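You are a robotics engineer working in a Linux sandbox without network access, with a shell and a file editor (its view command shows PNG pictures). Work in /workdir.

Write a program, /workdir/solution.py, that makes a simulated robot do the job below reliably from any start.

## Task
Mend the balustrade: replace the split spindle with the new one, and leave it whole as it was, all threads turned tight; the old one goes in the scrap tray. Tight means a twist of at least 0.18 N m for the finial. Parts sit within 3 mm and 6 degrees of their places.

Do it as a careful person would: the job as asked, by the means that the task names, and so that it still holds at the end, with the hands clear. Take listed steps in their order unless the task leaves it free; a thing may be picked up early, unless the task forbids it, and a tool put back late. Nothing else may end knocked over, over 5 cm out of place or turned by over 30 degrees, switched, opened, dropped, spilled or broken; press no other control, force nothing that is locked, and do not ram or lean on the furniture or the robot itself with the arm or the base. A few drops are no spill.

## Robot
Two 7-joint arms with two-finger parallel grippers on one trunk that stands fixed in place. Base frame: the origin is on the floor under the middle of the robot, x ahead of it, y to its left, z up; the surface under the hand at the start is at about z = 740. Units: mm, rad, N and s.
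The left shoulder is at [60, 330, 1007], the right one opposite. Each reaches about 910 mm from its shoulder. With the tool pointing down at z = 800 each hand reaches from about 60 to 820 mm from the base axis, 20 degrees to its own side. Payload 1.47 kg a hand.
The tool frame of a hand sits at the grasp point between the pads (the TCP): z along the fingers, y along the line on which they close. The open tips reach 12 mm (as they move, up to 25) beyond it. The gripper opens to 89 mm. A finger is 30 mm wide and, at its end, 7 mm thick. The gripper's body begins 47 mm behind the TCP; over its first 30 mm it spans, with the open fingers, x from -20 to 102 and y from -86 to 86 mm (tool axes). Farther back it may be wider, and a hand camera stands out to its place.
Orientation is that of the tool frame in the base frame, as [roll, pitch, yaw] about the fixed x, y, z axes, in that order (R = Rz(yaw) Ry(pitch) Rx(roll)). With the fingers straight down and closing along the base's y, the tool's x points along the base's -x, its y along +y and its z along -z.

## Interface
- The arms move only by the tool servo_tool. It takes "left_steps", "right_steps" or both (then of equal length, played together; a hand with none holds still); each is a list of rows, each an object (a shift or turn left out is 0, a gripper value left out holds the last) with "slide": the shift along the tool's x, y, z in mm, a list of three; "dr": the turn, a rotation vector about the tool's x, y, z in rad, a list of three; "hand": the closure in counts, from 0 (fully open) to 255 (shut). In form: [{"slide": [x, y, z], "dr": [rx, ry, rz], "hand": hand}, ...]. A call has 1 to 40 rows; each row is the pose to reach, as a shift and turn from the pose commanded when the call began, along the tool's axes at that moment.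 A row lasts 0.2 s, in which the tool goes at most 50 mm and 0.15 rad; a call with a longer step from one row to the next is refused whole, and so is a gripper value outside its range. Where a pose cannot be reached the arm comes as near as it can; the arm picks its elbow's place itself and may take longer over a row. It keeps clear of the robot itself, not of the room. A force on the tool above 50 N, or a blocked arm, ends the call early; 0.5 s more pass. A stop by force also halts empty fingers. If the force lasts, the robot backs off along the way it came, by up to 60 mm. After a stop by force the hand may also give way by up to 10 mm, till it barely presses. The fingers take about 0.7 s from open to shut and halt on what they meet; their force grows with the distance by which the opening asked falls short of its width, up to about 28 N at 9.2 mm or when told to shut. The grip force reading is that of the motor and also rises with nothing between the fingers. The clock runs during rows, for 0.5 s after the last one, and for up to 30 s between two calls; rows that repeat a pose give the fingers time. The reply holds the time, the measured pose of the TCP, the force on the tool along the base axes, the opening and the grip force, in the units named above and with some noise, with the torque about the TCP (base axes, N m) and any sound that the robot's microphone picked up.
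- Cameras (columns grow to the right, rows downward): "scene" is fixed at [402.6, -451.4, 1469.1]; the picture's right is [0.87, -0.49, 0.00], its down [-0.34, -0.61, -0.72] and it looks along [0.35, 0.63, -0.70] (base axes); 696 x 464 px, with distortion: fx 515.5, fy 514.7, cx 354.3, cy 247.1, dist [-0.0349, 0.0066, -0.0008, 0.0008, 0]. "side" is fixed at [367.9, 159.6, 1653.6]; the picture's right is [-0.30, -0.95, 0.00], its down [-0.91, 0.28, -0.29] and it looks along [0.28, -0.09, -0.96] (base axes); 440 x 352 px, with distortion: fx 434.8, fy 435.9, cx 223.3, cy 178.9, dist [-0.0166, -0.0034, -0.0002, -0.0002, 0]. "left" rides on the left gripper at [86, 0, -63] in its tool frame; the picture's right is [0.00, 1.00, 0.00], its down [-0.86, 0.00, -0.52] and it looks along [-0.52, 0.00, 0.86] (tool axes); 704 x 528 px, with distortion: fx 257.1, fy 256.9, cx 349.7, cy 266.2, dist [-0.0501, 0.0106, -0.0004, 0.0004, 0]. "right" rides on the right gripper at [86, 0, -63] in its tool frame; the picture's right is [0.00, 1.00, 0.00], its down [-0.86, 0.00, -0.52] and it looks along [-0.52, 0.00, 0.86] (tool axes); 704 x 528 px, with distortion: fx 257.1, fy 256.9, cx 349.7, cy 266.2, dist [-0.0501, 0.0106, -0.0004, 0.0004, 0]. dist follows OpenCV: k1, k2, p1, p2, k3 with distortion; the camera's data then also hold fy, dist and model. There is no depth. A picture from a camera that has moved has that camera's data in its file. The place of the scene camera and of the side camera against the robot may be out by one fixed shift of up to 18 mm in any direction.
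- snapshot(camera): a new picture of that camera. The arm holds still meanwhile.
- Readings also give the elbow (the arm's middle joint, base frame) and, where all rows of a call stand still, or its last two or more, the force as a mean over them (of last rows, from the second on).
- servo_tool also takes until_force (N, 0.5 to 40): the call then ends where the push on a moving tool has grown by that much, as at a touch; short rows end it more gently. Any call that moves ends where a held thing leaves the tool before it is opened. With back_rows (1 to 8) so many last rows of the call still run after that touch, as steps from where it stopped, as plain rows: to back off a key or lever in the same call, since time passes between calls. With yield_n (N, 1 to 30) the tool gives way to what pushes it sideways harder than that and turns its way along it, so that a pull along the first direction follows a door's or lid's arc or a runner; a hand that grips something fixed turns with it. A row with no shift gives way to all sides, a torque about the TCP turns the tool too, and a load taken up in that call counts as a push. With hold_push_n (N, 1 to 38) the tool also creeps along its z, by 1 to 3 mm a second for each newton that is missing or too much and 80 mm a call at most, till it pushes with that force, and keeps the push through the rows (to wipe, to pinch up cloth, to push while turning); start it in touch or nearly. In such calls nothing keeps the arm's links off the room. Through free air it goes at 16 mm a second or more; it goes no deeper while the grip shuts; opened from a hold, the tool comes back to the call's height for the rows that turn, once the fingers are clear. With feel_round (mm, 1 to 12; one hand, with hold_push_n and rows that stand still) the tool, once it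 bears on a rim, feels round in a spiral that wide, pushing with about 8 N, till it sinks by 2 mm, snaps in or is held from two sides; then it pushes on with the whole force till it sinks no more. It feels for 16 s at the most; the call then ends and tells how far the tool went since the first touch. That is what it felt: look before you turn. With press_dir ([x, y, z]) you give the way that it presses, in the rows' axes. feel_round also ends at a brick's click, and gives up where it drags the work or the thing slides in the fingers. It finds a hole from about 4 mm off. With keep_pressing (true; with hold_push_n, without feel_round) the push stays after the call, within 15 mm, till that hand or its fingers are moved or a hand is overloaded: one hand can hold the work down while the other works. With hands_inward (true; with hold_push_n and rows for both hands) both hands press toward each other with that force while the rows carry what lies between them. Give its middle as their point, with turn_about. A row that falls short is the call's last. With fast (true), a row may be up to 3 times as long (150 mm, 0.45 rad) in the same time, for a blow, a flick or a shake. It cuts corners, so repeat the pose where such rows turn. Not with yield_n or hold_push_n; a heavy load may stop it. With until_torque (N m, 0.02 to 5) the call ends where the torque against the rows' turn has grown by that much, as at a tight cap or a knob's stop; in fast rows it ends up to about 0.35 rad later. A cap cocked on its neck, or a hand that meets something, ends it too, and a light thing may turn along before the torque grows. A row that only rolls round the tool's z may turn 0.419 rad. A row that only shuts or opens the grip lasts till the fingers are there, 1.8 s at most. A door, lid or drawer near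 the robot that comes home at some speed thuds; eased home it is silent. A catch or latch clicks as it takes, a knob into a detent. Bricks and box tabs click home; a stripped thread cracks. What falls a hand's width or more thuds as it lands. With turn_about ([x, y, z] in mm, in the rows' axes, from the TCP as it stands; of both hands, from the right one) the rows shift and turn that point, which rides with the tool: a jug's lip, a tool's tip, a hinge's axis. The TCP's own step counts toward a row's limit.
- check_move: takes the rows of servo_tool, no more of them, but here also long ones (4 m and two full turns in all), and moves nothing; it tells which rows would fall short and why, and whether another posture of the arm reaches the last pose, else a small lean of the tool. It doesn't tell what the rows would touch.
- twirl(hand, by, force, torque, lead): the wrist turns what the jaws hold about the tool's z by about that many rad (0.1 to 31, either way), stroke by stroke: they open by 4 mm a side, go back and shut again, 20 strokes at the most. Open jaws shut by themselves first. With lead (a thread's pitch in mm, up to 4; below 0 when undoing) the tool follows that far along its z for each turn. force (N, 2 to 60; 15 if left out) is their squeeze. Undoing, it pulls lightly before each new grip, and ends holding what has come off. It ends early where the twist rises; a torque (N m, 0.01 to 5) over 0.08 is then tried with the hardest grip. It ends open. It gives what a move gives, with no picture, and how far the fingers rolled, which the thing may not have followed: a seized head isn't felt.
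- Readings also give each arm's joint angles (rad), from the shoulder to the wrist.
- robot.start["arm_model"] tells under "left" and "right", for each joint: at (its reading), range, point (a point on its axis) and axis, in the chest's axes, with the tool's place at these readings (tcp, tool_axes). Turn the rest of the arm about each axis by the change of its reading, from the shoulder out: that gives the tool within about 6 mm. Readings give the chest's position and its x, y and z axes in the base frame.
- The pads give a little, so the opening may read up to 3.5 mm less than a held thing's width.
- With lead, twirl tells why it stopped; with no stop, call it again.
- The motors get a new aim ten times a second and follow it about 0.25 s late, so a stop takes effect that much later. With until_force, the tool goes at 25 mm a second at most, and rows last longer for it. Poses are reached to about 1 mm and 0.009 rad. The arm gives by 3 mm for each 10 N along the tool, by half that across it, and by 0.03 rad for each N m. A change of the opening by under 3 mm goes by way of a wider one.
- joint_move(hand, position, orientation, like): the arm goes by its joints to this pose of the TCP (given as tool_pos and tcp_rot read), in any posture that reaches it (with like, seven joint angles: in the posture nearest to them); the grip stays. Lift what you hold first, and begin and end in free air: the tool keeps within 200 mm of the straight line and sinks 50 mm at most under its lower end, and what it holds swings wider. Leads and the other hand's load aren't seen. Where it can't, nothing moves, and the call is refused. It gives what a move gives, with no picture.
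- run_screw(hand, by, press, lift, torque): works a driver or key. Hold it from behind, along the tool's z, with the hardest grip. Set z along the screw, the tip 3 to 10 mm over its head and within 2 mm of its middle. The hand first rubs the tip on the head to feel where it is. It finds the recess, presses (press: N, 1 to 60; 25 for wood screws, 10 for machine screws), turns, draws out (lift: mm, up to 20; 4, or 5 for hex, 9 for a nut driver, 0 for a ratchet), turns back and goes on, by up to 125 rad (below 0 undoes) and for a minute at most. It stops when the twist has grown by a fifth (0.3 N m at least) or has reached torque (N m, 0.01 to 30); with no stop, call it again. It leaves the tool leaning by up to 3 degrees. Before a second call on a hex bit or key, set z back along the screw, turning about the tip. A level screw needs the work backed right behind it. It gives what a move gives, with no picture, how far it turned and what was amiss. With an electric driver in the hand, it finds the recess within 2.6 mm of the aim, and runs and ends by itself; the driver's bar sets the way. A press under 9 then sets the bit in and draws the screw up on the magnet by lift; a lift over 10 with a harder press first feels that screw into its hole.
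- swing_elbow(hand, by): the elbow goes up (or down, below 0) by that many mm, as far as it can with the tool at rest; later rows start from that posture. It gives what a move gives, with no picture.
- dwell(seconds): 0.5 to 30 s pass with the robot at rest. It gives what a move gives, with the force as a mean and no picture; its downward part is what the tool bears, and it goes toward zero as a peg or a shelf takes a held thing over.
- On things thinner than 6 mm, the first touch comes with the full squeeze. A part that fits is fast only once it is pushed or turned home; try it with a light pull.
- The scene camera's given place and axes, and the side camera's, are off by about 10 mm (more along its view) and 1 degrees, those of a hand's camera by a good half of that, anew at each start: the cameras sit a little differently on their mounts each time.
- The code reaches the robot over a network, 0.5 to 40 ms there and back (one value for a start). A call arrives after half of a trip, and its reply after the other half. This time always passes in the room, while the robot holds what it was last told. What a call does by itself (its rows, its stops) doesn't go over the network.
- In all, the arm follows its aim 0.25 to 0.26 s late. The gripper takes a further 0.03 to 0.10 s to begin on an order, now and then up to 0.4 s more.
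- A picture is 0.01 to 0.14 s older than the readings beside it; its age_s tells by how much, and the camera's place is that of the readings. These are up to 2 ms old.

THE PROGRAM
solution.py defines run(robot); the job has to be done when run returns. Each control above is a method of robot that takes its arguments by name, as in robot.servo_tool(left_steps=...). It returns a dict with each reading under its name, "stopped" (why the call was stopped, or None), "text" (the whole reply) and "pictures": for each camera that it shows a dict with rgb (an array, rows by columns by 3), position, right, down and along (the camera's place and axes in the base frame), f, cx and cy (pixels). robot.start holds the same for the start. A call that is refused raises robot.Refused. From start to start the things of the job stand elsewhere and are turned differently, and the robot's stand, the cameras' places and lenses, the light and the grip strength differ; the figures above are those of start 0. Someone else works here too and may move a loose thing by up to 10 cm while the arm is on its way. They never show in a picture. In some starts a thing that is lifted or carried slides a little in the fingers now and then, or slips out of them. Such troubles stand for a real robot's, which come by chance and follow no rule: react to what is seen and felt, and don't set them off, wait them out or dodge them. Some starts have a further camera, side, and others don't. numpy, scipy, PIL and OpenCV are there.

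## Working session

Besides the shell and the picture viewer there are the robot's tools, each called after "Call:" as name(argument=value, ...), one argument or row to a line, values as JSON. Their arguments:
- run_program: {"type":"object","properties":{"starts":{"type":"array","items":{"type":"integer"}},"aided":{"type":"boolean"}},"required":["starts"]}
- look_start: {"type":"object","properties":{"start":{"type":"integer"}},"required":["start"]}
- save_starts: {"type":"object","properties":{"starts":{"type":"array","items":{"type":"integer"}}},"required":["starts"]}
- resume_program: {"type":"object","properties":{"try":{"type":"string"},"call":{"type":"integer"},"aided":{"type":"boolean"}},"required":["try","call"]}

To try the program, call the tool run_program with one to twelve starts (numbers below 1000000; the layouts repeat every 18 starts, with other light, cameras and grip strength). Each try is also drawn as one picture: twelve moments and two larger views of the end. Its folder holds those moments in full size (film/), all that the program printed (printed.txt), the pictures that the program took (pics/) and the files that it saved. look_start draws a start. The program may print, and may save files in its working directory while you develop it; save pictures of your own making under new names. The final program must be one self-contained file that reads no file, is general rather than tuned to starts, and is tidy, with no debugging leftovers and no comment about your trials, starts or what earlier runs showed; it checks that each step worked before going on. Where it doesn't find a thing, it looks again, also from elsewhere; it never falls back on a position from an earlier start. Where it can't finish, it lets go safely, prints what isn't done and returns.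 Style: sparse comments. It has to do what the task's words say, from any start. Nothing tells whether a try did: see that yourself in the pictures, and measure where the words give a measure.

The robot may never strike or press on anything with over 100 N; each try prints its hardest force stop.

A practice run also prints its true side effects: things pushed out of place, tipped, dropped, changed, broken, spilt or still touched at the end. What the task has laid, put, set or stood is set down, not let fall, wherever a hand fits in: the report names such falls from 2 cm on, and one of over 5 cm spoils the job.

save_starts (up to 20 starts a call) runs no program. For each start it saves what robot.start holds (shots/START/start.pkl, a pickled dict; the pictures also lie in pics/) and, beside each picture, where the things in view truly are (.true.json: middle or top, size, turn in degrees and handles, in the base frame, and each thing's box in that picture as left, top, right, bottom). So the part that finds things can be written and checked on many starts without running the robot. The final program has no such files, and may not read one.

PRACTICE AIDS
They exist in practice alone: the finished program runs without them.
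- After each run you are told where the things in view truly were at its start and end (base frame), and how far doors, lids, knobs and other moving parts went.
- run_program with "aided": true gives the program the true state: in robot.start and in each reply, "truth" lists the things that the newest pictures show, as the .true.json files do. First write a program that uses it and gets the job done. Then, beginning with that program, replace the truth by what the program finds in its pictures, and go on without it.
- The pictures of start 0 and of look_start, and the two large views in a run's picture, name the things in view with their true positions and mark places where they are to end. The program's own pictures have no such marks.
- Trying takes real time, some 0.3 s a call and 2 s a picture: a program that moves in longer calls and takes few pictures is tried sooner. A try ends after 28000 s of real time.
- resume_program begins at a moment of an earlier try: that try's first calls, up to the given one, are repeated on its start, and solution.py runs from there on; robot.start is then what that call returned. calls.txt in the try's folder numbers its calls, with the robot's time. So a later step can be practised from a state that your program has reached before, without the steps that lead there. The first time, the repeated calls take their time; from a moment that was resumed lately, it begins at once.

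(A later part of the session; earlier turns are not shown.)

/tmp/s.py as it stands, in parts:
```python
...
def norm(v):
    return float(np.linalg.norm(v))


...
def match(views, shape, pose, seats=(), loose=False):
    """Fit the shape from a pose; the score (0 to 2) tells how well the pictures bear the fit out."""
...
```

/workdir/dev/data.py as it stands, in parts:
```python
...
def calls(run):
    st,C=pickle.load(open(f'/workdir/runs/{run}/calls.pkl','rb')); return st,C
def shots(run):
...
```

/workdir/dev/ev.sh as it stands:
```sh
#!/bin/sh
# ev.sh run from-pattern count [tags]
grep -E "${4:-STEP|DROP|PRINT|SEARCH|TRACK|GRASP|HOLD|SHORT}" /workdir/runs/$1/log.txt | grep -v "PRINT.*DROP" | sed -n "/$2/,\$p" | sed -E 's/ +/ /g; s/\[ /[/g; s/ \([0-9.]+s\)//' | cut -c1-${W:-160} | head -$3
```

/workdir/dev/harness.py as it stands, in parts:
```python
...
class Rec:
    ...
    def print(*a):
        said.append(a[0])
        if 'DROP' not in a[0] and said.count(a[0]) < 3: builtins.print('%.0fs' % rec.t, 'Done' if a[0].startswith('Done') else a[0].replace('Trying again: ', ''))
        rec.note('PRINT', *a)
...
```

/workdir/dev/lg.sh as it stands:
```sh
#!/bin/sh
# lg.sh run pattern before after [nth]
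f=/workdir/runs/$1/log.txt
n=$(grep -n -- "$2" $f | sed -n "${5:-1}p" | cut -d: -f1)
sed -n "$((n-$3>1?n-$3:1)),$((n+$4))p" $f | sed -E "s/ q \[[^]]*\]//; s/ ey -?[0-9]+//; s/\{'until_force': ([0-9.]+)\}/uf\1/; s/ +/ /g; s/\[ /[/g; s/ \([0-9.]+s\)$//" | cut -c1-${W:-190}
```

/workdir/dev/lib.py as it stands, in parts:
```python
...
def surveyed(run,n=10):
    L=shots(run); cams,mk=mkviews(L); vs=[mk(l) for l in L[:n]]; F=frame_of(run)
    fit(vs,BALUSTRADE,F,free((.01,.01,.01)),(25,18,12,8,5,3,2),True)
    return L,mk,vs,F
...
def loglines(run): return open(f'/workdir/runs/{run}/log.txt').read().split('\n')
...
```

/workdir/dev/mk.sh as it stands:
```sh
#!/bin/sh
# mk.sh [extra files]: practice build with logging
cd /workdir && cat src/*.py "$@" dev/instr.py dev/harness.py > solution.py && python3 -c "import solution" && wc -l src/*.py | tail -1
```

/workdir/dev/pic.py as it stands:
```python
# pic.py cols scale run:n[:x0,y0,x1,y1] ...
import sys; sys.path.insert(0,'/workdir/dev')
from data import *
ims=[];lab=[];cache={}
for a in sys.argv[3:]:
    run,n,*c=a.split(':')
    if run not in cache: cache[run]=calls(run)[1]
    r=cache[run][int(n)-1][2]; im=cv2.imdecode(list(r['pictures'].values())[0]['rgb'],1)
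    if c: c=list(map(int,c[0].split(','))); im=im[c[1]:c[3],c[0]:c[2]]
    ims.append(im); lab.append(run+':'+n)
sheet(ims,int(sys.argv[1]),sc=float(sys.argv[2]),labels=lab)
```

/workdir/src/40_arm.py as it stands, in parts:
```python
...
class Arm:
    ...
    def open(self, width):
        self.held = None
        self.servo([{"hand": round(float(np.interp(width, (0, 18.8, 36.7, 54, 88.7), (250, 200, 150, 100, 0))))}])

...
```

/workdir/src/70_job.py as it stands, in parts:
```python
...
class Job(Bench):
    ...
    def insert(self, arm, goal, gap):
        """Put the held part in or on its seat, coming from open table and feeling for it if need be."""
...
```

View /workdir/runs/022_start102/film.png

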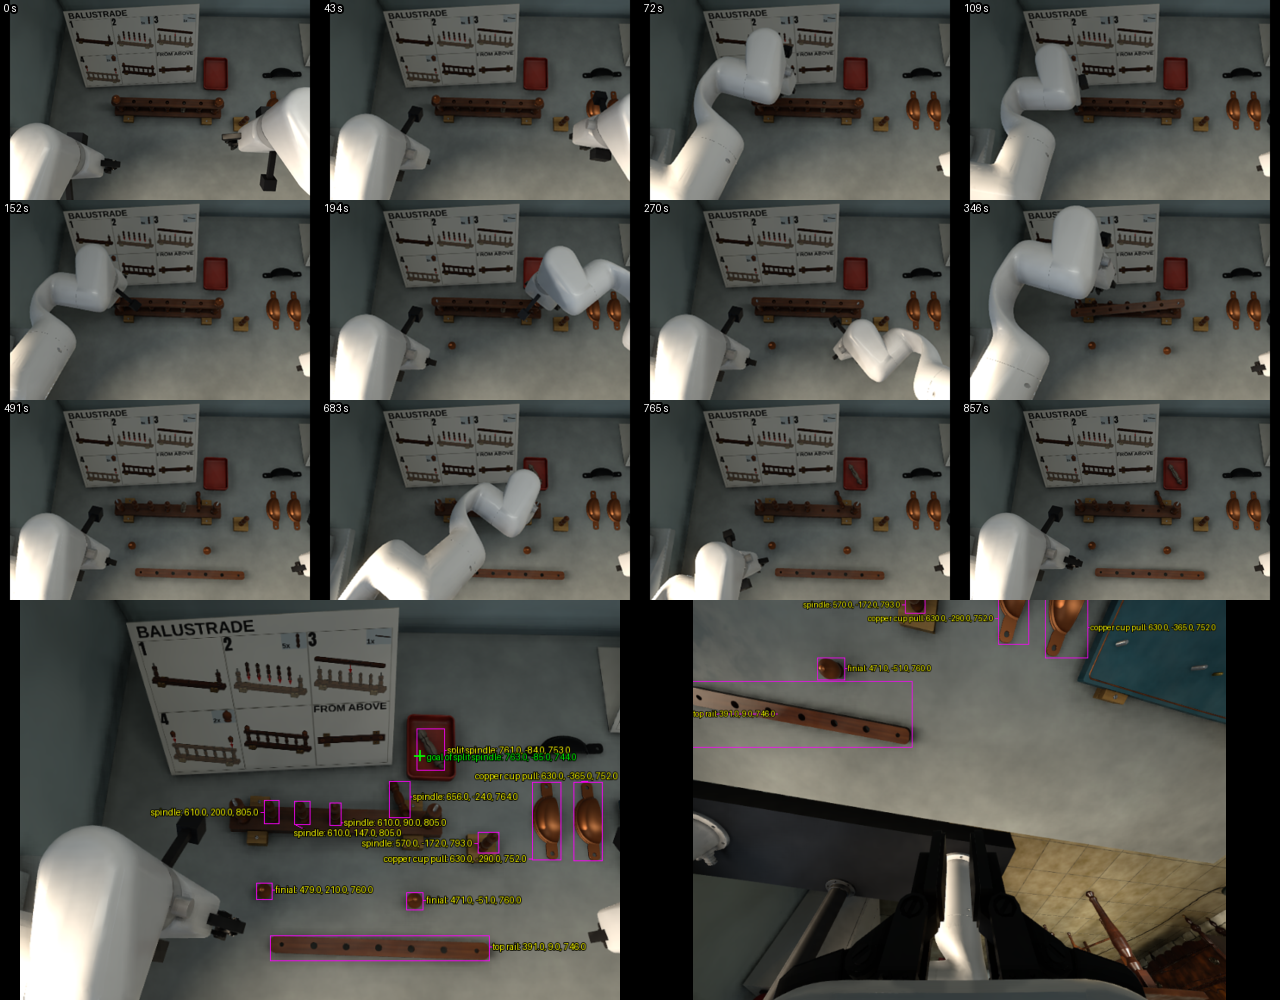

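```bash
cd /workdir; ls runs/022_start100; head -5 runs/022_start100/calls.txt | cut -c1-300; wc -l runs/022_start100/calls.txt; ls runs/022_start102/pics | grep png | tr '\n' ' '; cat dev/tq.py
```

```text
calls.txt
film
film.png
pics
printed.txt
solution.py
1 1.4 s servo_tool
2 4.8 s joint_move
3 6.2 s servo_tool
4 9.8 s joint_move
5 10.8 s servo_tool
448 runs/022_start100/calls.txt
000_left.png 000_right.png 000_scene.png 000_side.png 009_right.png 014_left.png 018_right.png 020_right.png 023_right.png 025_right.png 033_left.png 035_left.png 038_left.png 040_left.png 108_left.png 118_left.png 179_right.png 189_right.png 205_left.png 206_left.png 208_left.png 211_left.png 213_left.png 216_left.png 218_left.png 220_left.png 223_left.png 224_left.png 226_left.png 228_left.png 229_left.png 235_right.png 239_left.png 241_left.png 244_left.png 246_left.png 248_left.png 255_right.png 260_left.png 262_left.png 265_left.png 267_left.png 271_left.png 278_left.png 287_left.png 289_left.png 291_left.png 294_left.png 309_right.png 310_right.png 313_right.png 314_right.png 319_left.png 320_left.png 323_left.png 330_right.png 337_right.png 346_right.png 347_right.png 353_right.png 355_right.png 357_right.png 364_right.png 366_right.png 372_right.png 374_right.png 380_right.png 383_right.png 385_right.png 391_right.png 393_right.png 398_left.png 405_left.png 410_right.png 413_right.png 414_right.png 420_left.png 423_left.png 424_left.png 427_left.png 428_left.png 431_left.png 432_left.png 433_left.png 436_left.png 439_left.png 440_left.png 443_left.png 444_left.png 448_left.png 451_left.png 452_left.png 455_left.png 456_left.png 459_left.png 462_left.png 463_left.png 467_left.png 468_left.png 471_left.png 474_left.png 475_left.png 478_left.png 479_left.png 481_left.png 484_left.png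 485_left.png 489_left.png 490_left.png 493_left.png import sys; sys.path.insert(0,'/workdir/dev')
from data import *
import re
from scipy.spatial.transform import Rotation
for run in sys.argv[1:]:
    st,C=calls(run); lines=[l for l in open(f'/workdir/runs/{run}/log.txt')]
    idx=[int(l.split()[0][1:]) for l in lines if l.startswith('#') and 'open<tighten' in l]
    for n in idx:
        side='left' if 'left_steps' in C[n-1][1] else 'right'
        def yaw(r): R=Rotation.from_euler('xyz',r[side+'_tcp_rot']).as_matrix(); return np.degrees(np.arctan2(R[1,0],R[0,0]))
        out=[]
        for k in range(n-9,n-1):
            r=C[k][2]; row=C[k][1][side+'_steps'][-1]
            d=(yaw(r)-yaw(C[k-1][2])+180)%360-180
            out.append('|' if 'hand' in row else '%.0f:%.2f'%(d,r[side+'_ft_torque'][2]))
        p=C[n-1][2][side+'_tool_pos']
        t=[t for c in C[n:n+8] if c[0]=='snapshot' for t in c[2].get('truth') or [] if t['name']=='finial' and abs(t['centre'][1]-p[1])<5]
        print(run,side,' '.join(out),'grip',C[n-2][2][side+'_grasp_force'],'yaw',t[0]['yaw'] if t else None)
```

```bash
cd /workdir; sh dev/mk.sh
```

```text
 1621 total
```

Call:
run_program(
  starts=[102,100,112,113,114,115,116,117],
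  aided=true,
)

```text
start 102: the program ran to its end; ended at 1058 s after 601 calls; force stops 0; side effects: none; picture: runs/023_start102/film.png
truly, at the start (base frame, mm): spindle middle [610.0, 200.0, 805.0], turned -90.0 degrees; spindle middle [610.0, 145.0, 805.0], turned -90.0 degrees; spindle middle [610.0, 90.0, 805.0], turned -90.0 degrees; spindle middle [570.0, -172.0, 793.0], turned -90.0 degrees; spindle middle [610.0, -20.0, 805.0], turned -90.0 degrees; top rail middle [610.0, 90.0, 848.0], turned -90.0 degrees; finial middle [610.0, 255.0, 875.0], turned -90.0 degrees; finial middle [610.0, -75.0, 875.0], turned -90.0 degrees; split spindle middle [610.0, 35.0, 805.0], turned -90.0 degrees; scrap tray top [763.0, -85.0, 744.0], turned -91.0 degrees; copper cup pull middle [630.0, -290.0, 752.0], turned 0.0 degrees; copper cup pull middle [630.0, -365.0, 752.0], turned 0.0 degrees; scrap tray middle [763.0, -85.0, 751.0], turned -91.0 degrees
truly, at the end (base frame, mm): spindle middle [610.0, 200.0, 805.0], turned -90.0 degrees; spindle middle [610.0, 145.0, 805.0], turned -90.0 degrees; spindle middle [610.0, 90.0, 805.0], turned -90.0 degrees; spindle middle [610.0, 35.0, 805.0], turned 60.0 degrees; spindle middle [610.0, -20.0, 805.0], turned -90.0 degrees; top rail middle [610.0, 89.0, 848.0], turned -90.0 degrees; finial middle [610.0, 255.0, 875.0], turned -98.0 degrees; finial middle [610.0, -75.0, 875.0], turned -86.0 degrees; split spindle middle [760.0, -84.0, 753.0], turned 60.0 degrees; scrap tray top [763.0, -85.0, 744.0], turned -91.0 degrees; copper cup pull middle [630.0, -290.0, 752.0], turned 0.0 degrees; copper cup pull middle [630.0, -365.0, 752.0], turned 0.0 degrees
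417s the new spindle does not go home.
479s the new spindle does not go home.
545s the new spindle left the fingers.
1058s Done

start 100: the program ran to its end; ended at 739 s after 430 calls; force stops 0; side effects: none; picture: runs/023_start100/film.png
truly, at the start (base frame, mm): spindle middle [660.0, 250.0, 805.0], turned -90.0 degrees; spindle middle [660.0, 195.0, 805.0], turned -90.0 degrees; spindle middle [660.0, 140.0, 805.0], turned -90.0 degrees; spindle middle [620.0, -122.0, 793.0], turned -90.0 degrees; spindle middle [660.0, 30.0, 805.0], turned -90.0 degrees; top rail middle [660.0, 140.0, 848.0], turned -90.0 degrees; finial middle [660.0, 305.0, 875.0], turned -90.0 degrees; finial middle [660.0, -25.0, 875.0], turned -90.0 degrees; split spindle middle [660.0, 85.0, 805.0], turned -90.0 degrees; scrap tray top [749.0, -119.0, 744.0], turned -86.0 degrees
truly, at the end (base frame, mm): spindle middle [660.0, 250.0, 805.0], turned -90.0 degrees; spindle middle [660.0, 195.0, 805.0], turned -90.0 degrees; spindle middle [660.0, 140.0, 805.0], turned -90.0 degrees; spindle middle [660.0, 85.0, 805.0], turned -90.0 degrees; spindle middle [660.0, 30.0, 805.0], turned -90.0 degrees; top rail middle [660.0, 141.0, 848.0], turned -90.0 degrees; finial middle [660.0, 305.0, 875.0], turned -100.0 degrees; finial middle [660.0, -25.0, 875.0], turned -90.0 degrees; split spindle middle [745.0, -113.0, 753.0], turned 121.0 degrees; scrap tray top [749.0, -119.0, 744.0], turned -86.0 degrees; copper cup pull middle [680.0, -240.0, 752.0], turned 0.0 degrees; copper cup pull middle [680.0, -315.0, 752.0], turned 0.0 degrees
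739s Done

start 112: the program ran to its end; ended at 750 s after 436 calls; force stops 0; side effects: none; picture: runs/023_start112/film.png
truly, at the start (base frame, mm): spindle middle [610.0, 250.0, 805.0], turned -90.0 degrees; spindle middle [610.0, 195.0, 805.0], turned -90.0 degrees; spindle middle [610.0, 140.0, 805.0], turned -90.0 degrees; spindle middle [570.0, -122.0, 793.0], turned -90.0 degrees; spindle middle [610.0, 30.0, 805.0], turned -90.0 degrees; top rail middle [610.0, 140.0, 848.0], turned -90.0 degrees; finial middle [610.0, 305.0, 875.0], turned -90.0 degrees; finial middle [610.0, -25.0, 875.0], turned -90.0 degrees; split spindle middle [610.0, 85.0, 805.0], turned -90.0 degrees; scrap tray top [733.0, -138.0, 744.0], turned -91.0 degrees
truly, at the end (base frame, mm): spindle middle [610.0, 250.0, 805.0], turned -90.0 degrees; spindle middle [610.0, 195.0, 805.0], turned -90.0 degrees; spindle middle [610.0, 140.0, 805.0], turned -90.0 degrees; spindle middle [610.0, 85.0, 805.0], turned -84.0 degrees; spindle middle [610.0, 30.0, 805.0], turned -90.0 degrees; top rail middle [610.0, 139.0, 848.0], turned -90.0 degrees; finial middle [610.0, 305.0, 875.0], turned -102.0 degrees; finial middle [610.0, -25.0, 875.0], turned -83.0 degrees; split spindle middle [731.0, -138.0, 753.0], turned 118.0 degrees; scrap tray top [733.0, -138.0, 744.0], turned -91.0 degrees; copper cup pull middle [630.0, -240.0, 752.0], turned 0.0 degrees; copper cup pull middle [630.0, -315.0, 752.0], turned 0.0 degrees
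750s Done

start 113: the program ran to its end; ended at 776 s after 466 calls; force stops 0; side effects: none; picture: runs/023_start113/film.png
truly, at the start (base frame, mm): spindle middle [610.0, 200.0, 805.0], turned -90.0 degrees; spindle middle [610.0, 145.0, 805.0], turned -90.0 degrees; spindle middle [610.0, 90.0, 805.0], turned -90.0 degrees; spindle middle [570.0, -172.0, 793.0], turned -90.0 degrees; spindle middle [610.0, -20.0, 805.0], turned -90.0 degrees; top rail middle [610.0, 90.0, 848.0], turned -90.0 degrees; finial middle [610.0, 255.0, 875.0], turned -90.0 degrees; finial middle [610.0, -75.0, 875.0], turned -90.0 degrees; split spindle middle [610.0, 35.0, 805.0], turned -90.0 degrees; scrap tray top [676.0, -176.0, 744.0], turned -89.0 degrees
truly, at the end (base frame, mm): spindle middle [610.0, 200.0, 805.0], turned -90.0 degrees; spindle middle [610.0, 145.0, 805.0], turned -90.0 degrees; spindle middle [610.0, 90.0, 805.0], turned -90.0 degrees; spindle middle [610.0, 35.0, 805.0], turned -90.0 degrees; spindle middle [610.0, -20.0, 805.0], turned -90.0 degrees; top rail middle [610.0, 89.0, 848.0], turned -90.0 degrees; finial middle [610.0, 255.0, 875.0], turned -95.0 degrees; finial middle [610.0, -75.0, 875.0], turned -83.0 degrees; split spindle middle [677.0, -171.0, 753.0], turned 62.0 degrees; scrap tray top [676.0, -176.0, 744.0], turned -89.0 degrees; copper cup pull middle [630.0, -290.0, 752.0], turned 0.0 degrees; copper cup pull middle [630.0, -365.0, 752.0], turned 0.0 degrees; scrap tray middle [676.0, -176.0, 751.0], turned -89.0 degrees
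776s Done

start 114: the program ran to its end; ended at 761 s after 456 calls; force stops 0; side effects: none; picture: runs/023_start114/film.png
truly, at the start (base frame, mm): spindle middle [610.0, 200.0, 805.0], turned -90.0 degrees; spindle middle [610.0, 145.0, 805.0], turned -90.0 degrees; spindle middle [610.0, 90.0, 805.0], turned -90.0 degrees; spindle middle [570.0, -172.0, 793.0], turned -90.0 degrees; spindle middle [610.0, -20.0, 805.0], turned -90.0 degrees; top rail middle [610.0, 90.0, 848.0], turned -90.0 degrees; finial middle [610.0, 255.0, 875.0], turned -90.0 degrees; finial middle [610.0, -75.0, 875.0], turned -90.0 degrees; split spindle middle [610.0, 35.0, 805.0], turned -90.0 degrees; scrap tray top [726.0, -173.0, 744.0], turned -74.0 degrees
truly, at the end (base frame, mm): spindle middle [610.0, 200.0, 805.0], turned -90.0 degrees; spindle middle [610.0, 145.0, 805.0], turned -90.0 degrees; spindle middle [610.0, 90.0, 805.0], turned -90.0 degrees; spindle middle [610.0, 35.0, 805.0], turned -90.0 degrees; spindle middle [610.0, -20.0, 805.0], turned -90.0 degrees; top rail middle [611.0, 89.0, 848.0], turned -90.0 degrees; finial middle [610.0, 255.0, 875.0], turned -90.0 degrees; finial middle [610.0, -75.0, 875.0], turned -88.0 degrees; split spindle middle [723.0, -172.0, 753.0], turned 107.0 degrees; scrap tray top [726.0, -173.0, 744.0], turned -74.0 degrees; copper cup pull middle [630.0, -290.0, 752.0], turned 0.0 degrees; copper cup pull middle [630.0, -365.0, 752.0], turned 0.0 degrees; scrap tray middle [726.0, -173.0, 751.0], turned -74.0 degrees
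565s the left arm was held up on its way.
761s Done

start 115: the program ran to its end; ended at 760 s after 459 calls; force stops 0; side effects: none; picture: runs/023_start115/film.png
truly, at the start (base frame, mm): spindle middle [610.0, 200.0, 805.0], turned -90.0 degrees; spindle middle [610.0, 145.0, 805.0], turned -90.0 degrees; spindle middle [610.0, 90.0, 805.0], turned -90.0 degrees; spindle middle [570.0, -172.0, 793.0], turned -90.0 degrees; spindle middle [610.0, -20.0, 805.0], turned -90.0 degrees; top rail middle [610.0, 90.0, 848.0], turned -90.0 degrees; finial middle [610.0, 255.0, 875.0], turned -90.0 degrees; finial middle [610.0, -75.0, 875.0], turned -90.0 degrees; split spindle middle [610.0, 35.0, 805.0], turned -90.0 degrees; scrap tray top [721.0, -73.0, 744.0], turned -9.0 degrees
truly, at the end (base frame, mm): spindle middle [610.0, 200.0, 805.0], turned -90.0 degrees; spindle middle [610.0, 145.0, 805.0], turned -90.0 degrees; spindle middle [610.0, 90.0, 805.0], turned -90.0 degrees; spindle middle [610.0, 35.0, 805.0], turned -90.0 degrees; top rail middle [611.0, 90.0, 848.0], turned -90.0 degrees; finial middle [610.0, 255.0, 875.0], turned -93.0 degrees; finial middle [610.0, -75.0, 875.0], turned -86.0 degrees; split spindle middle [722.0, -74.0, 753.0], turned 171.0 degrees; scrap tray top [721.0, -73.0, 744.0], turned -9.0 degrees; copper cup pull middle [630.0, -290.0, 752.0], turned 0.0 degrees; copper cup pull middle [630.0, -365.0, 752.0], turned 0.0 degrees
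760s Done

start 116: the program ran to its end; ended at 742 s after 457 calls; force stops 0; side effects: none; picture: runs/023_start116/film.png
truly, at the start (base frame, mm): spindle middle [610.0, 200.0, 805.0], turned -90.0 degrees; spindle middle [610.0, 145.0, 805.0], turned -90.0 degrees; spindle middle [610.0, 90.0, 805.0], turned -90.0 degrees; spindle middle [570.0, -172.0, 793.0], turned -90.0 degrees; spindle middle [610.0, -20.0, 805.0], turned -90.0 degrees; top rail middle [610.0, 90.0, 848.0], turned -90.0 degrees; finial middle [610.0, 255.0, 875.0], turned -90.0 degrees; finial middle [610.0, -75.0, 875.0], turned -90.0 degrees; split spindle middle [610.0, 35.0, 805.0], turned -90.0 degrees; scrap tray top [721.0, -22.0, 744.0], turned -2.0 degrees; copper cup pull middle [630.0, -290.0, 752.0], turned 0.0 degrees; scrap tray middle [721.0, -22.0, 751.0], turned -2.0 degrees; copper cup pull middle [630.0, -365.0, 752.0], turned 0.0 degrees
truly, at the end (base frame, mm): spindle middle [610.0, 200.0, 805.0], turned -90.0 degrees; spindle middle [610.0, 145.0, 805.0], turned -90.0 degrees; spindle middle [610.0, 90.0, 805.0], turned -90.0 degrees; spindle middle [610.0, 35.0, 805.0], turned -91.0 degrees; spindle middle [610.0, -20.0, 805.0], turned -90.0 degrees; top rail middle [611.0, 90.0, 848.0], turned -90.0 degrees; finial middle [610.0, 255.0, 875.0], turned -96.0 degrees; finial middle [610.0, -75.0, 875.0], turned -86.0 degrees; split spindle middle [721.0, -22.0, 753.0], turned -179.0 degrees; scrap tray top [721.0, -22.0, 744.0], turned -2.0 degrees; copper cup pull middle [630.0, -290.0, 752.0], turned 0.0 degrees; copper cup pull middle [630.0, -365.0, 752.0], turned 0.0 degrees
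742s Done

start 117: the program ran to its end; ended at 793 s after 469 calls; force stops 0; side effects: none; picture: runs/023_start117/film.png
truly, at the start (base frame, mm): spindle middle [610.0, 200.0, 805.0], turned -90.0 degrees; spindle middle [610.0, 145.0, 805.0], turned -90.0 degrees; spindle middle [610.0, 90.0, 805.0], turned -90.0 degrees; spindle middle [570.0, -172.0, 793.0], turned -90.0 degrees; spindle middle [610.0, -20.0, 805.0], turned -90.0 degrees; top rail middle [610.0, 90.0, 848.0], turned -90.0 degrees; finial middle [610.0, 255.0, 875.0], turned -90.0 degrees; finial middle [610.0, -75.0, 875.0], turned -90.0 degrees; split spindle middle [610.0, 35.0, 805.0], turned -90.0 degrees; scrap tray top [420.0, -14.0, 744.0], turned 29.0 degrees; scrap tray middle [420.0, -14.0, 751.0], turned 29.0 degrees; copper cup pull middle [630.0, -290.0, 752.0], turned 0.0 degrees; leaflet middle [775.0, 64.0, 873.0], turned -90.0 degrees; copper cup pull middle [630.0, -365.0, 752.0], turned 0.0 degrees
truly, at the end (base frame, mm): spindle middle [610.0, 200.0, 805.0], turned -90.0 degrees; spindle middle [610.0, 145.0, 805.0], turned -90.0 degrees; spindle middle [610.0, 90.0, 805.0], turned -90.0 degrees; spindle middle [610.0, 35.0, 805.0], turned -90.0 degrees; spindle middle [610.0, -20.0, 805.0], turned -90.0 degrees; top rail middle [610.0, 89.0, 848.0], turned -90.0 degrees; finial middle [610.0, 255.0, 875.0], turned -95.0 degrees; finial middle [610.0, -75.0, 875.0], turned -104.0 degrees; split spindle middle [416.0, -18.0, 753.0], turned -152.0 degrees; scrap tray top [420.0, -14.0, 744.0], turned 29.0 degrees; copper cup pull middle [630.0, -290.0, 752.0], turned 0.0 degrees; scrap tray middle [420.0, -14.0, 751.0], turned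 29.0 degrees; copper cup pull middle [630.0, -365.0, 752.0], turned 0.0 degrees
474s the fingers missed the finial.
793s Done
```

```bash
cd /workdir; W=175 sh dev/ev.sh 023_start102 "STEP replace new" 48; echo; sh dev/lg.sh 023_start114 "held up" 7 6; echo; sh dev/lg.sh 023_start117 "missed the" 16 10
```

```text
STEP replace new spindle
GRASP right hold [0. 0. 22.] pick [570. -171.3 815.3] ax[0 0 -100] yaw 45 tw 2.7 place [610. 35.1 827.3] ax[0 0 -100] yaw 45 tw 2.9 open 39
TRACK new spindle OK [569.6 -171.4 793.3] ax[0 0 100] yaw 0 [99] ERR [-0.4 0.6 0.3] true yaw -90.0 tilt 0
HOLD new spindle [0. 0. 22.] ax[0 0 -100] yaw 180 [20] ERR [1.6 4. 23.5] true yaw -99.0 tilt 11
HOLD new spindle [0. 0. 22.] ax[0 0 -100] yaw 180 [21] ERR [6.8 5.9 22.4] true yaw -99.0 tilt 20
SHORT 28.6
HOLD new spindle [0. 0. 22.] ax[0 0 -100] yaw 180 [11] ERR [7. 6.7 22.6] true yaw -99.0 tilt 22
HOLD new spindle [0. 0. 22.] ax[0 0 -100] yaw 180 [20] ERR [7.3 6.6 21.8] true yaw -99.0 tilt 21
SHORT 27.3
HOLD new spindle [0. 0. 22.] ax[0 0 -100] yaw 180 [17] ERR [7.9 7.5 21.8] true yaw -99.0 tilt 24
HOLD new spindle [0. 0. 22.] ax[0 0 -100] yaw 180 [24] ERR [7.7 7.4 22. ] true yaw -99.0 tilt 24
SHORT 25.7
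PRINT Trying again: the new spindle does not go home.
HOLD new spindle [0. 0. 22.] ax[0 0 -100] yaw 180 [8] ERR [13. 2.9 20. ] true yaw -129.0 tilt 28
HOLD new spindle [0. 0. 22.] ax[0 0 -100] yaw 180 [8] ERR [12.8 3.4 20.5] true yaw -128.0 tilt 28
SHORT 19.1
HOLD new spindle [0. 0. 22.] ax[0 0 -100] yaw 180 [12] ERR [28. 7.6 -2.1] true yaw -93.0 tilt 77
HOLD new spindle [0. 0. 22.] ax[0 0 -100] yaw 180 [12] ERR [27.6 7.9 -2.1] true yaw -94.0 tilt 77
SHORT -7.7
HOLD new spindle [0. 0. 22.] ax[0 0 -100] yaw 180 [12] ERR [27.1 7.9 -1.2] true yaw -94.0 tilt 77
HOLD new spindle [0. 0. 22.] ax[0 0 -100] yaw 180 [10] ERR [28. 7.3 -1.8] true yaw -94.0 tilt 77
SHORT -7.0
PRINT Trying again: the new spindle does not go home.
HOLD new spindle [0. 0. 22.] ax[0 0 -100] yaw 180 [12] ERR [27.4 7.3 -1.5] true yaw -93.0 tilt 77
HOLD new spindle [0. 0. 22.] ax[0 0 -100] yaw 180 [11] ERR [27.5 7.9 -1.4] true yaw -94.0 tilt 77
SHORT -7.3
HOLD new spindle [0. 0. 22.] ax[0 0 -100] yaw 180 [11] ERR [28.3 7.5 -2. ] true yaw -94.0 tilt 77
HOLD new spindle [0. 0. 22.] ax[0 0 -100] yaw 180 [10] ERR [27.2 7. -1.4] true yaw -94.0 tilt 77
SHORT -8.7
HOLD new spindle [0. 0. 22.] ax[0 0 -100] yaw 180 [12] ERR [27.8 7.3 -1.4] true yaw -94.0 tilt 77
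HOLD new spindle [0. 0. 22.] ax[0 0 -100] yaw 180 [10] ERR [28.2 7.5 -1.6] true yaw -94.0 tilt 77
SHORT -7.7
PRINT Trying again: the new spindle does not go home.
HOLD new spindle [0. 0. 22.] ax[0 0 -100] yaw 180 [12] ERR [28. 7.5 -1.9] true yaw -94.0 tilt 77
HOLD new spindle [0. 0. 22.] ax[0 0 -100] yaw 180 [11] ERR [28.1 7.6 -1.5] true yaw -94.0 tilt 77
SHORT -8.4
HOLD new spindle [0. 0. 22.] ax[0 0 -100] yaw 180 [12] ERR [27.5 7.7 -1.3] true yaw -94.0 tilt 77
HOLD new spindle [0. 0. 22.] ax[0 0 -100] yaw 180 [10] ERR [28. 7.7 -2. ] true yaw -93.0 tilt 77
SHORT -7.3
PRINT Trying again: the new spindle left the fingers.
STEP find new spindle
SEARCH new spindle 0.00 [445.7 -217.5 749.3] ax[62 78 0] yaw 52 [47, 30] ERR [-0.3 0.5 0.3] true yaw -38.0 tilt 90
SEARCH new spindle 1.88 [445.7 -217.5 749.3] ax[62 78 0] yaw 52 [96, 95] ERR [-0.3 0.5 0.3] true yaw -38.0 tilt 90
STEP find spindle
TRACK spindle unsure [610. 90.1 805.3] ax[0 0 100] yaw 90 [] ERR [0. 0.1 0.3] true yaw -90.0 tilt 0
TRACK spindle OK [610. 90. 805.5] ax[0 0 100] yaw 90 [96] ERR [0. 0. 0.5] true yaw -90.0 tilt 0
TRACK spindle OK [610.1 145.1 805.8] ax[0 0 100] yaw 90 [81] ERR [0.1 0.1 0.8] true yaw -90.0 tilt 0
TRACK spindle unsure [609.9 -19.9 805.3] ax[0 0 100] yaw 90 [] ERR [-0.1 0.1 0.3] true yaw -90.0 tilt 0

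#334 snapshot l look<look<find<tighten 
TRACK finial unsure [610.1 255.2 875.3] ax[0 0 100] yaw 90 [] ERR [0.1 0.2 0.3] true yaw -91.0 tilt 0
#335 554s l follow<travel<find<tighten [468.1 255.6 959.5] f [0. -0.7 0.2] tz -0.03 w 43.2 
#336 557s l follow<travel<find<tighten [380.7 254.5 968.5] f [-0.5 -0.2 -0.7] tz 0.01 w 43.2 
#337 snapshot l look<look<find<tighten 
TRACK finial unsure [610.1 255.2 875.3] ax[0 0 100] yaw 90 [42] ERR [0.1 0.2 0.3] true yaw -91.0 tilt 0
#338 565s l follow<travel<find<tighten [382.7 262. 966.5] f [0.2 0.2 0.1] tz -0.01 w 43.2 the left forearm leant on something, up to 73 N|hardest press of base, trunk or arm so far: 72 N|sto
PRINT Trying again: the left arm was held up on its way.
#339 566s l open<recover [382.5 262. 966.5] f [-0.2 0.3 -0.7] tz 0.01 w 55.0 hardest press of base, trunk or arm so far: 72 N|stops so far: 1
#340 567s l follow<travel<recover [382.6 262. 966.5] f [0.1 0.2 -1.5] tz 0.01 w 55.0 hardest press of base, trunk or arm so far: 72 N|stops so far: 1
#341 snapshot l look<look<recover 
STEP find spindle
#342 snapshot l look<look<find<check_row 
TRACK spindle unsure [610. 90.3 805.7] ax[0 0 100] yaw 90 [] ERR [0. 0.3 0.7] true yaw -90.0 tilt 0

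#264 snapshot r look<look<find<check_row 
TRACK spindle OK [610. -19.9 804.8] ax[0 0 100] yaw 90 [98] ERR [-0. 0.1 -0.2] true yaw -90.0 tilt 0
STEP replace finial
#265 457s r follow<travel<withdraw<engage [399.1 -260.3 1040.4] f [-0.3 -0.9 0. ] tz -0.02 w 28.4 
#266 458s r repose<unwind<withdraw<engage [400.1 -259.6 1040.3] f [0.5 -0.2 -0.7] tz -0.01 w 28.4 
#267 check_move l reaches<plan<fetch<replace every row is in reach
GRASP left hold [0. 0. 10.8] pick [469.7 230.2 771. ] ax[0 0 -100] yaw -15 tw 3.1 place [610.1 254.9 892. ] ax[0 0 -100] yaw -15 tw 3.0 open 48
#268 459s l open<fetch<replace<attempt [400.3 260.1 1040.3] f [0.1 -0.4 -0.4] tz 0.01 w 47.8 
#269 462s l follow<travel<fetch<replace [469. 230. 971.8] f [0.7 -0.4 -0.1] tz -0.02 w 47.8 
#270 snapshot l look<look<fetch<replace 
TRACK finial OK [470.1 229.9 760.2] ax[0 0 100] yaw 0 [87, 86, 59, 53] ERR [0.1 -0.1 0.2] true yaw -78.0 tilt 0
#271 470s l follow<fetch<replace<attempt uf5 [470.4 230.7 793.8] f [-0.9 -0.9 -0.9] tz -0.02 w 47.8 
#272 472s l follow<fetch<replace<attempt uf5 [470.4 230.8 773.9] f [-0.1 0. 0.6] tz 0.02 w 47.8 
#273 472s l follow<settle<fetch<replace [469.5 230.3 772. ] f [-0.4 -1.1 -0.5] tz 0.02 w 47.8 
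#274 473s l follow<settle<fetch<replace [470.6 230. 770.7] f [-0.1 0. 0. ] tz 0.02 w 47.8 
#275 474s l shut<grip<fetch<replace [470.6 230. 771.5] f [0. 0.6 -0.2] tz -0.01 w 0.0 
PRINT Trying again: the fingers missed the finial.
#276 475s l open<recover [470.6 230. 771.5] f [-1.2 -0.2 -0.6] tz 0.06 w 12.7 
#277 476s l follow<travel<recover [470. 230.1 787.3] f [-0.3 0.5 0.1] tz 0.0 w 12.7 
#278 snapshot l look<look<recover 
STEP find finial
#279 snapshot l look<look<find<round_up 
SEARCH finial 0.00 [532.6 302.1 760.2] ax[0 0 100] yaw 0 [86, 86] ERR [-0.4 1.1 0.2] true yaw -75.0 tilt 0
#280 478s l follow<travel<find<round_up [533.3 222.2 852.6] f [0. 0.1 0.5] tz 0.02 w 12.7 
#281 snapshot l look<look<find<round_up 
SEARCH finial 1.81 [532.6 302.1 760.2] ax[0 0 100] yaw 0 [100, 92] ERR [-0.4 1.1 0.2] true yaw -75.0 tilt 0
STEP find spindle
```

```bash
cd /workdir; grep -E "^#(32[89]|33[0-9]|34[0-6]) " runs/023_start114/log.txt | sed -E 's/ +/ /g; s/ f \[[^]]*\]//' | cut -c1-150; echo; sh dev/lg.sh 023_start102 "HOLD new" 9 1 | cut -c1-150; python3 - <<'EOF'
import sys; sys.path.insert(0,'dev')
from data import *
st,C=calls('023_start114')
for k in (334,335,337):
    r=C[k][2]; rows=C[k][1]['left_steps']; print(k+1,len(rows),np.round(rows[-1]['slide']),np.round(rows[-1]['dr'],2),r['left_joint angles'],r['left_elbow'],r['left_tcp_rot'])
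print(C[337][2]['text'])
EOF
```

```text
#328 546s l roll<tighten<replace<attempt [609.9 255.1 887.9] tz 0.22 w 26.7 q [-0.2 0.1 1. 1.9] ey 289 
#329 547s l roll<tighten<replace<attempt [609.9 255.1 887.9] tz 0.24 w 26.7 q [-0.2 0.1 1. 1.8] ey 290 
#330 548s l roll<tighten<replace<attempt [609.9 255.1 887.9] tz 0.29 w 26.7 q [-0.2 0.1 1. 1.8] ey 294 
#331 549s l roll<tighten<replace<attempt [610.2 255.2 887.9] tz 0.39 w 26.7 q [-0.2 0.1 1. 1.7] ey 292 
#332 550s l open<tighten<replace<attempt [610.3 255.1 888. ] tz -0.02 w 43.2 q [-0.2 0.1 1. 1.7] ey 292 
#333 551s l follow<rise<tighten<replace [610.3 256. 947.8] tz 0.01 w 43.2 q [-0.2 0.1 1.1 1.7] ey 296 
#334 snapshot l look<look<find<tighten 
#335 554s l follow<travel<find<tighten [468.1 255.6 959.5] tz -0.03 w 43.2 q [-0.1 -0. 1.1 1.3] ey 335 
#336 557s l follow<travel<find<tighten [380.7 254.5 968.5] tz 0.01 w 43.2 q [0. 0. 1.1 1.9] ey 344 
#337 snapshot l look<look<find<tighten 
#338 565s l follow<travel<find<tighten [382.7 262. 966.5] tz -0.01 w 43.2 q [-0.4 -0.2 1.2 -0.9] ey 415 the left forearm leant on something, up to 73 
#339 566s l open<recover [382.5 262. 966.5] tz 0.01 w 55.0 q [-0.4 -0.2 1.2 -0.9] ey 415 hardest press of base, trunk or arm so far: 72 N|stops so far
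#340 567s l follow<travel<recover [382.6 262. 966.5] tz 0.01 w 55.0 q [-0.4 -0.2 1.2 -0.9] ey 415 hardest press of base, trunk or arm so far: 72 N|sto
#341 snapshot l look<look<recover 
#342 snapshot l look<look<find<check_row 
#343 570s l follow<travel<find<check_row [380.2 170.6 913.3] tz 0.01 w 55.0 q [-0.5 -0.2 0.9 -1.8] ey 393 hardest press of base, trunk or arm so far: 
#344 snapshot l look<look<find<check_row 
#345 snapshot l look<look<find<check_row 
#346 578s l follow<travel<find<check_row [379.9 200.3 913.8] tz 0.0 w 55.0 q [0. 0. 0.9 1.9] ey 344 hardest press of base, trunk or arm so far: 72 N|s

#221 snapshot r look<look<fetch<replace 
TRACK new spindle OK [569.6 -171.4 793.3] ax[0 0 100] yaw 0 [99] ERR [-0.4 0.6 0.3] true yaw -90.0 tilt 0
#222 393s r follow<fetch<replace<attempt uf5 [570. -171.7 818.1] f [1. 0.6 0.5] tz 0.0 w 38.2 
#223 394s r follow<settle<fetch<replace [569.4 -171.7 816.4] f [-0.4 -0.7 0.4] tz -0.02 w 38.2 
#224 394s r follow<settle<fetch<replace [569.4 -171.8 816.4] f [0.1 -0.9 0.4] tz 0.03 w 38.2 
#225 395s r shut<grip<fetch<replace [569.4 -171.8 816.4] f [0.1 0.5 0. ] tz 0.01 w 17.5 
#226 397s r follow<rise<fetch<replace uf12 [570. -171.6 830.4] f [0.8 0.3 -1. ] tz -0.01 w 17.5 
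#227 400s r follow<travel<insert<replace [521.6 35. 831.5] f [2.3 -0.6 3.1] tz 0.02 w 18.2 
#228 snapshot r look<look<check_hold<insert 
HOLD new spindle [0. 0. 22.] ax[0 0 -100] yaw 180 [20] ERR [1.6 4. 23.5] true yaw -99.0 tilt 11
#229 402s r follow<travel<insert<replace [607.8 35.9 857.4] f [-0.6 -0.3 -0.1] tz 0.0 w 17.9 
335 13 [   8. -141.  -12.] [-0.    0.    0.51] [0.297, -0.173, -0.11, 2.25, -0.026, 1.065, 1.323] [65.6, 334.9, 1303.4] [-3.141, -0.005, 1.121]
336 10 [-39. -79.  -8.] [ 0.   -0.01 -0.61] [0.197, -0.489, 0.03, 2.499, 0.016, 1.124, 1.943] [-33.1, 343.8, 1291.9] [3.136, 0.004, 1.726]
338 31 [ 1. -0.  1.] [ 0.   -0.01  3.9 ] [0.7, -0.525, -0.424, 2.485, -0.241, 1.159, -0.855] [-6.4, 414.8, 1285.0] [-3.14, 0.014, -1.279]
the left forearm leant on something, up to 73 N
hardest press of base, trunk or arm so far: 72 N
stops so far: 1
stopped in row 26 (left hand): the arm was blocked (forearm on something outside); the commanded pose is now the measured one
```

```bash
cd /workdir; python3 - <<'EOF'
import glob,re,numpy as np,collections
D=collections.defaultdict(list)
for f in sorted(glob.glob('runs/0[12][0-9]_start*/log.txt')):
    if f<'runs/018': continue
    prev=''
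    for l in open(f):
        m=re.match(r'HOLD ([a-z ]+) \[.*\[(\d+)\] ERR \[([^\]]*)\]',l)
        if m:
            e=np.linalg.norm(np.array(m[3].split(),float)); who=prev.split('check_hold<')[-1].strip()
            D[m[1],who].append((int(m[2]),round(e,1),f[5:-8],prev.split()[0]))
        prev=l
for k,v in D.items():
    s=np.array([x[0] for x in v]); print(k,len(v),np.percentile(s,[0,10,50]),'low&ok',sum(x[0]<=50 and x[1]<3 for x in v),[ (x[0],float(x[1]),x[2],x[3]) for x in v if x[1]>3 and x[2]!='023_start102'][:8])
EOF
grep -h "square_up" runs/02*/log.txt | sed -E 's/ +/ /g; s/ f \[[^]]*\]//' | cut -c1-140 | head -5; cat dev/lib.py | sed -n 1,50p
```

```text
('finial', 'set_down') 211 [24. 63. 74.] low&ok 2 [(24, 48.0, '020_start62', '#88'), (66, 3.2, '021_start73', '#339')]
('rail', 'set_down') 31 [50. 58. 73.] low&ok 1 []
('split spindle', 'scrap') 57 [39.  45.6 62. ] low&ok 12 []
('new spindle', 'insert') 88 [ 0. 11. 37.] low&ok 35 [(43, 3.2, '021_start87', '#360'), (40, 11.3, '021_start87', '#367'), (15, 11.7, '021_start87', '#369'), (42, 9.3, '021_start87', '#377')]
('rail', 'insert') 51 [79. 92. 98.] low&ok 0 [(87, 3.8, '019_start45', '#362'), (99, 53.1, '019_start75', '#285'), (97, 53.4, '019_start75', '#294')]
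('finial', 'insert') 93 [34.  60.2 70. ] low&ok 1 []
('new spindle', 'set_down') 9 [76.  76.8 79. ] low&ok 0 []
('split spindle', 'insert') 5 [35.  44.6 70. ] low&ok 1 []
('spindle', 'set_down') 18 [76. 84. 88.] low&ok 0 []
('spindle', 'insert') 14 [58.  75.2 86. ] low&ok 0 []
('split spindle', 'set_down') 1 [62. 62. 62.] low&ok 0 []
#22 43s r repose<square_up<travel<withdraw [ 454. -173.1 1012. ] tz 0.02 w 1.7 q [-0. -0. 1.2 0.5] ey -330 
#94 174s l repose<square_up<travel<withdraw [469.8 229.6 972.5] tz 0.01 w 37.8 q [-0.1 -0. 1.1 0. ] ey 332 
#465 788s l repose<square_up<travel<find [468. 254.8 958.9] tz 0.02 w 43.2 q [-0. -0. 1.1 1.3] ey 329 
#22 43s r repose<square_up<travel<withdraw [ 453.8 -166.8 1010.1] tz -0.03 w 1.7 q [-0.1 -0. 1.2 0.5] ey -335 
#98 178s l repose<square_up<travel<withdraw [470.7 228.8 970.8] tz 0.02 w 38.1 q [-0.1 -0. 1.1 0. ] ey 333 
import glob
for _f in sorted(glob.glob('/workdir/src/*.py')):
    exec(compile(open(_f).read(),_f,'exec'))
from data import *
np.set_printoptions(precision=2,suppress=True,linewidth=200)
def given(l):
    p=l['pic']; R=Rotation.from_matrix(np.c_[p['right'],p['down'],p['along']]).as_matrix()
    return Pose(l['p'],l['R']).inv@Pose(p['position'],R)
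def mkviews(L):
    cams={}
    for l in L:
        if l['side'] not in cams: cams[l['side']]=Camera(given(l))
    def mk(l):
        return View(l['pic'],cams[l['side']],Pose(l['p'],l['R']),l['w'])
    return cams,mk
def draw(v,items,sc=1,reach=None):
    im=np.clip(v.rgb*130,0,255).astype(np.uint8)
    e=cv2.morphologyEx(v.hidden,cv2.MORPH_GRADIENT,np.ones((2,2),np.uint8)); im[e>0]=(0,0,255)
    im=cv2.resize(im,None,fx=sc,fy=sc,interpolation=cv2.INTER_CUBIC)
    for sh,po in items:
        for uv in (v.contour(sh,po)[1],v.rims(sh,po)[1]):
            for u in (uv+0.5)*sc-0.5: cv2.circle(im,tuple(np.round(u).astype(int)),0 if sc<2 else 1,(0,255,0),-1)
    return im
CS={1:(660,90),3:(660,190),4:(610,140),17:(610,140),10:(660,140)}
def frame_of(run): return Pose((*CS.get(int(run.split('start')[1])%18,(610,90)),740),turn(Z*math.pi/2))
def surveyed(run,n=10):
    L=shots(run); cams,mk=mkviews(L); vs=[mk(l) for l in L[:n]]; F=frame_of(run)
    fit(vs,BALUSTRADE,F,free((.01,.01,.01)),(25,18,12,8,5,3,2),True)
    return L,mk,vs,F
def true_pose(t):
    "lying or standing round part / rail from a truth entry"
    c=np.array(t['centre'],float); a=math.radians(t['yaw'])
    if t['name']=='top rail': return Pose(c+(0,0,.5),turn(Z*a))
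    if t.get('tilt',0)<45: return Pose(c)
    return Pose(c,turn(Z*(a+math.pi/2))@turn(Y*math.pi/2))
SH={'spindle':SPINDLE,'split spindle':SPLIT,'finial':FINIAL,'top rail':RAIL}
def loglines(run): return open(f'/workdir/runs/{run}/log.txt').read().split('\n')
def after(run,L,pat,nth=0):
    lines=loglines(run); i=[i for i,l in enumerate(lines) if l.startswith(pat)][nth]
    n=next(int(l.split()[0][1:]) for l in lines[i:] if l.startswith('#'))
    return [l for l in L if l['i']>n]
def truths(ls):
    T=[]
    for l in ls[::-1]:
        for t in l['truth'] or []:
            if t['name'] in SH and not any(o['name']==t['name'] and (norm(np.subtract(o['centre'],t['centre']))<15 or t['name'] in('top rail','split spindle')) for o in T): T.append(t)
    return T
class FakeRobot:
    class Refused(Exception): pass
    def __init__(s,start): s.start=start
```

```bash
cd /workdir; python3 dev/pic.py 2 0.7 023_start102:228 023_start102:230
```

```text
(no output)
```

View /workdir/v/a.png

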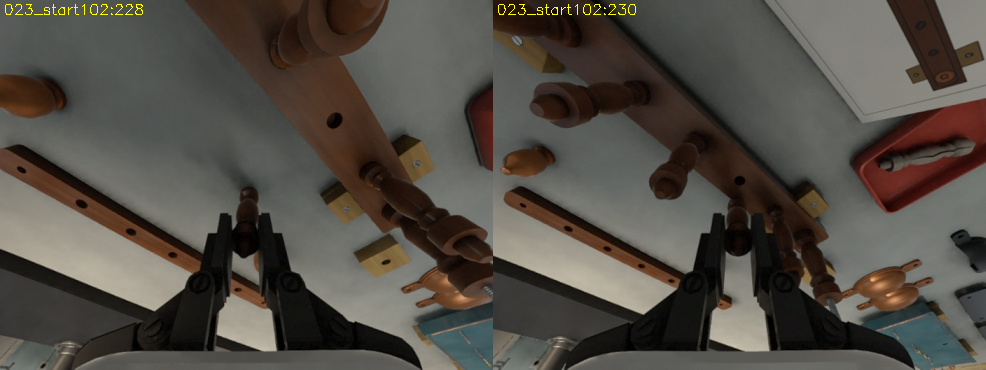

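```bash
cd /workdir; sed -n '/def shots/,/^def /p' dev/data.py; cat > dev/holdset.py <<'EOF'
import sys,re,glob,pickle; sys.path.insert(0,'dev')
from lib import *
out=[]
for f in sorted(glob.glob('runs/0[12][0-9]_start*/log.txt')):
    run=f[5:-8]
    if f<'runs/019': continue
    lines=loglines(run); L=shots(run); byi={l['i']:l for l in L}
    try: _,mk,vs,F=surveyed(run)
    except Exception as e: print(run,e); continue
    first=False
    for i,l in enumerate(lines):
        if l.startswith(('GRASP','STEP')): first=True
        m=re.match(r'HOLD ([a-z ]+) \[([^\]]*)\] ax\[([^\]]*)\] yaw (\S+) \[(\d+)\] ERR \[([^\]]*)\].*tilt (\d+)',l)
        if m:
            s=byi[int(lines[i-1].split()[0][1:])]; cam=vs[0 if s['side']=='right' else 1].camera
            out.append(dict(run=run,shot=s,name=m[1],p=np.array(m[2].split(),float),ax=np.array(m[3].split(),float),yaw=float(m[4]),share=int(m[5]),err=np.array(m[6].split(),float),tilt=int(m[7]),first=first,who=lines[i-1].split('check_hold<')[-1].strip(),mount=(cam.mount.p,cam.mount.R)))
            first=False
pickle.dump(out,open('dev/holdset.pkl','wb')); print(len(out))
for fi in (True,False): print(fi,sorted(o['share'] for o in out if o['name']=='new spindle' and o['who']=='insert' and o['first']==fi))
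EOF
time python3 dev/holdset.py
```

```text
def shots(run):
    from scipy.spatial.transform import Rotation
    last,C=calls(run); L=[]
    for i,(n,kw,r) in enumerate(C):
        if isinstance(r,str): continue
        if 'left_tool_pos' in r: last=r
        if n=='snapshot' and kw['camera'] in ('left','right'):
            k=kw['camera']; p=r['pictures'][k]
            L.append(dict(i=i+1,side=k,pic={**p,'rgb':cv2.imdecode(p['rgb'],1)},p=last[k+'_tool_pos'],R=Rotation.from_euler('xyz',last[k+'_tcp_rot']).as_matrix(),w=max(0,last[k+'_gripper_width']),truth=r.get('truth')))
    return L
483
True [0, 0, 15, 20, 27, 29, 31, 32, 34, 36, 38, 38, 41, 42, 44, 44, 45, 46, 54, 55, 57, 57, 60, 60, 61, 62, 64, 66, 68, 69, 71, 77, 78, 86, 100, 100, 100, 100]
False [8, 8, 10, 10, 10, 10, 11, 11, 11, 11, 12, 12, 12, 12, 12, 12, 12, 15, 17, 20, 21, 23, 24, 30, 32, 34, 34, 35, 39, 40, 42, 43, 44, 50, 54, 79, 98, 100]
real	1m29.671s
user	1m25.573s
sys	0m2.536s
```

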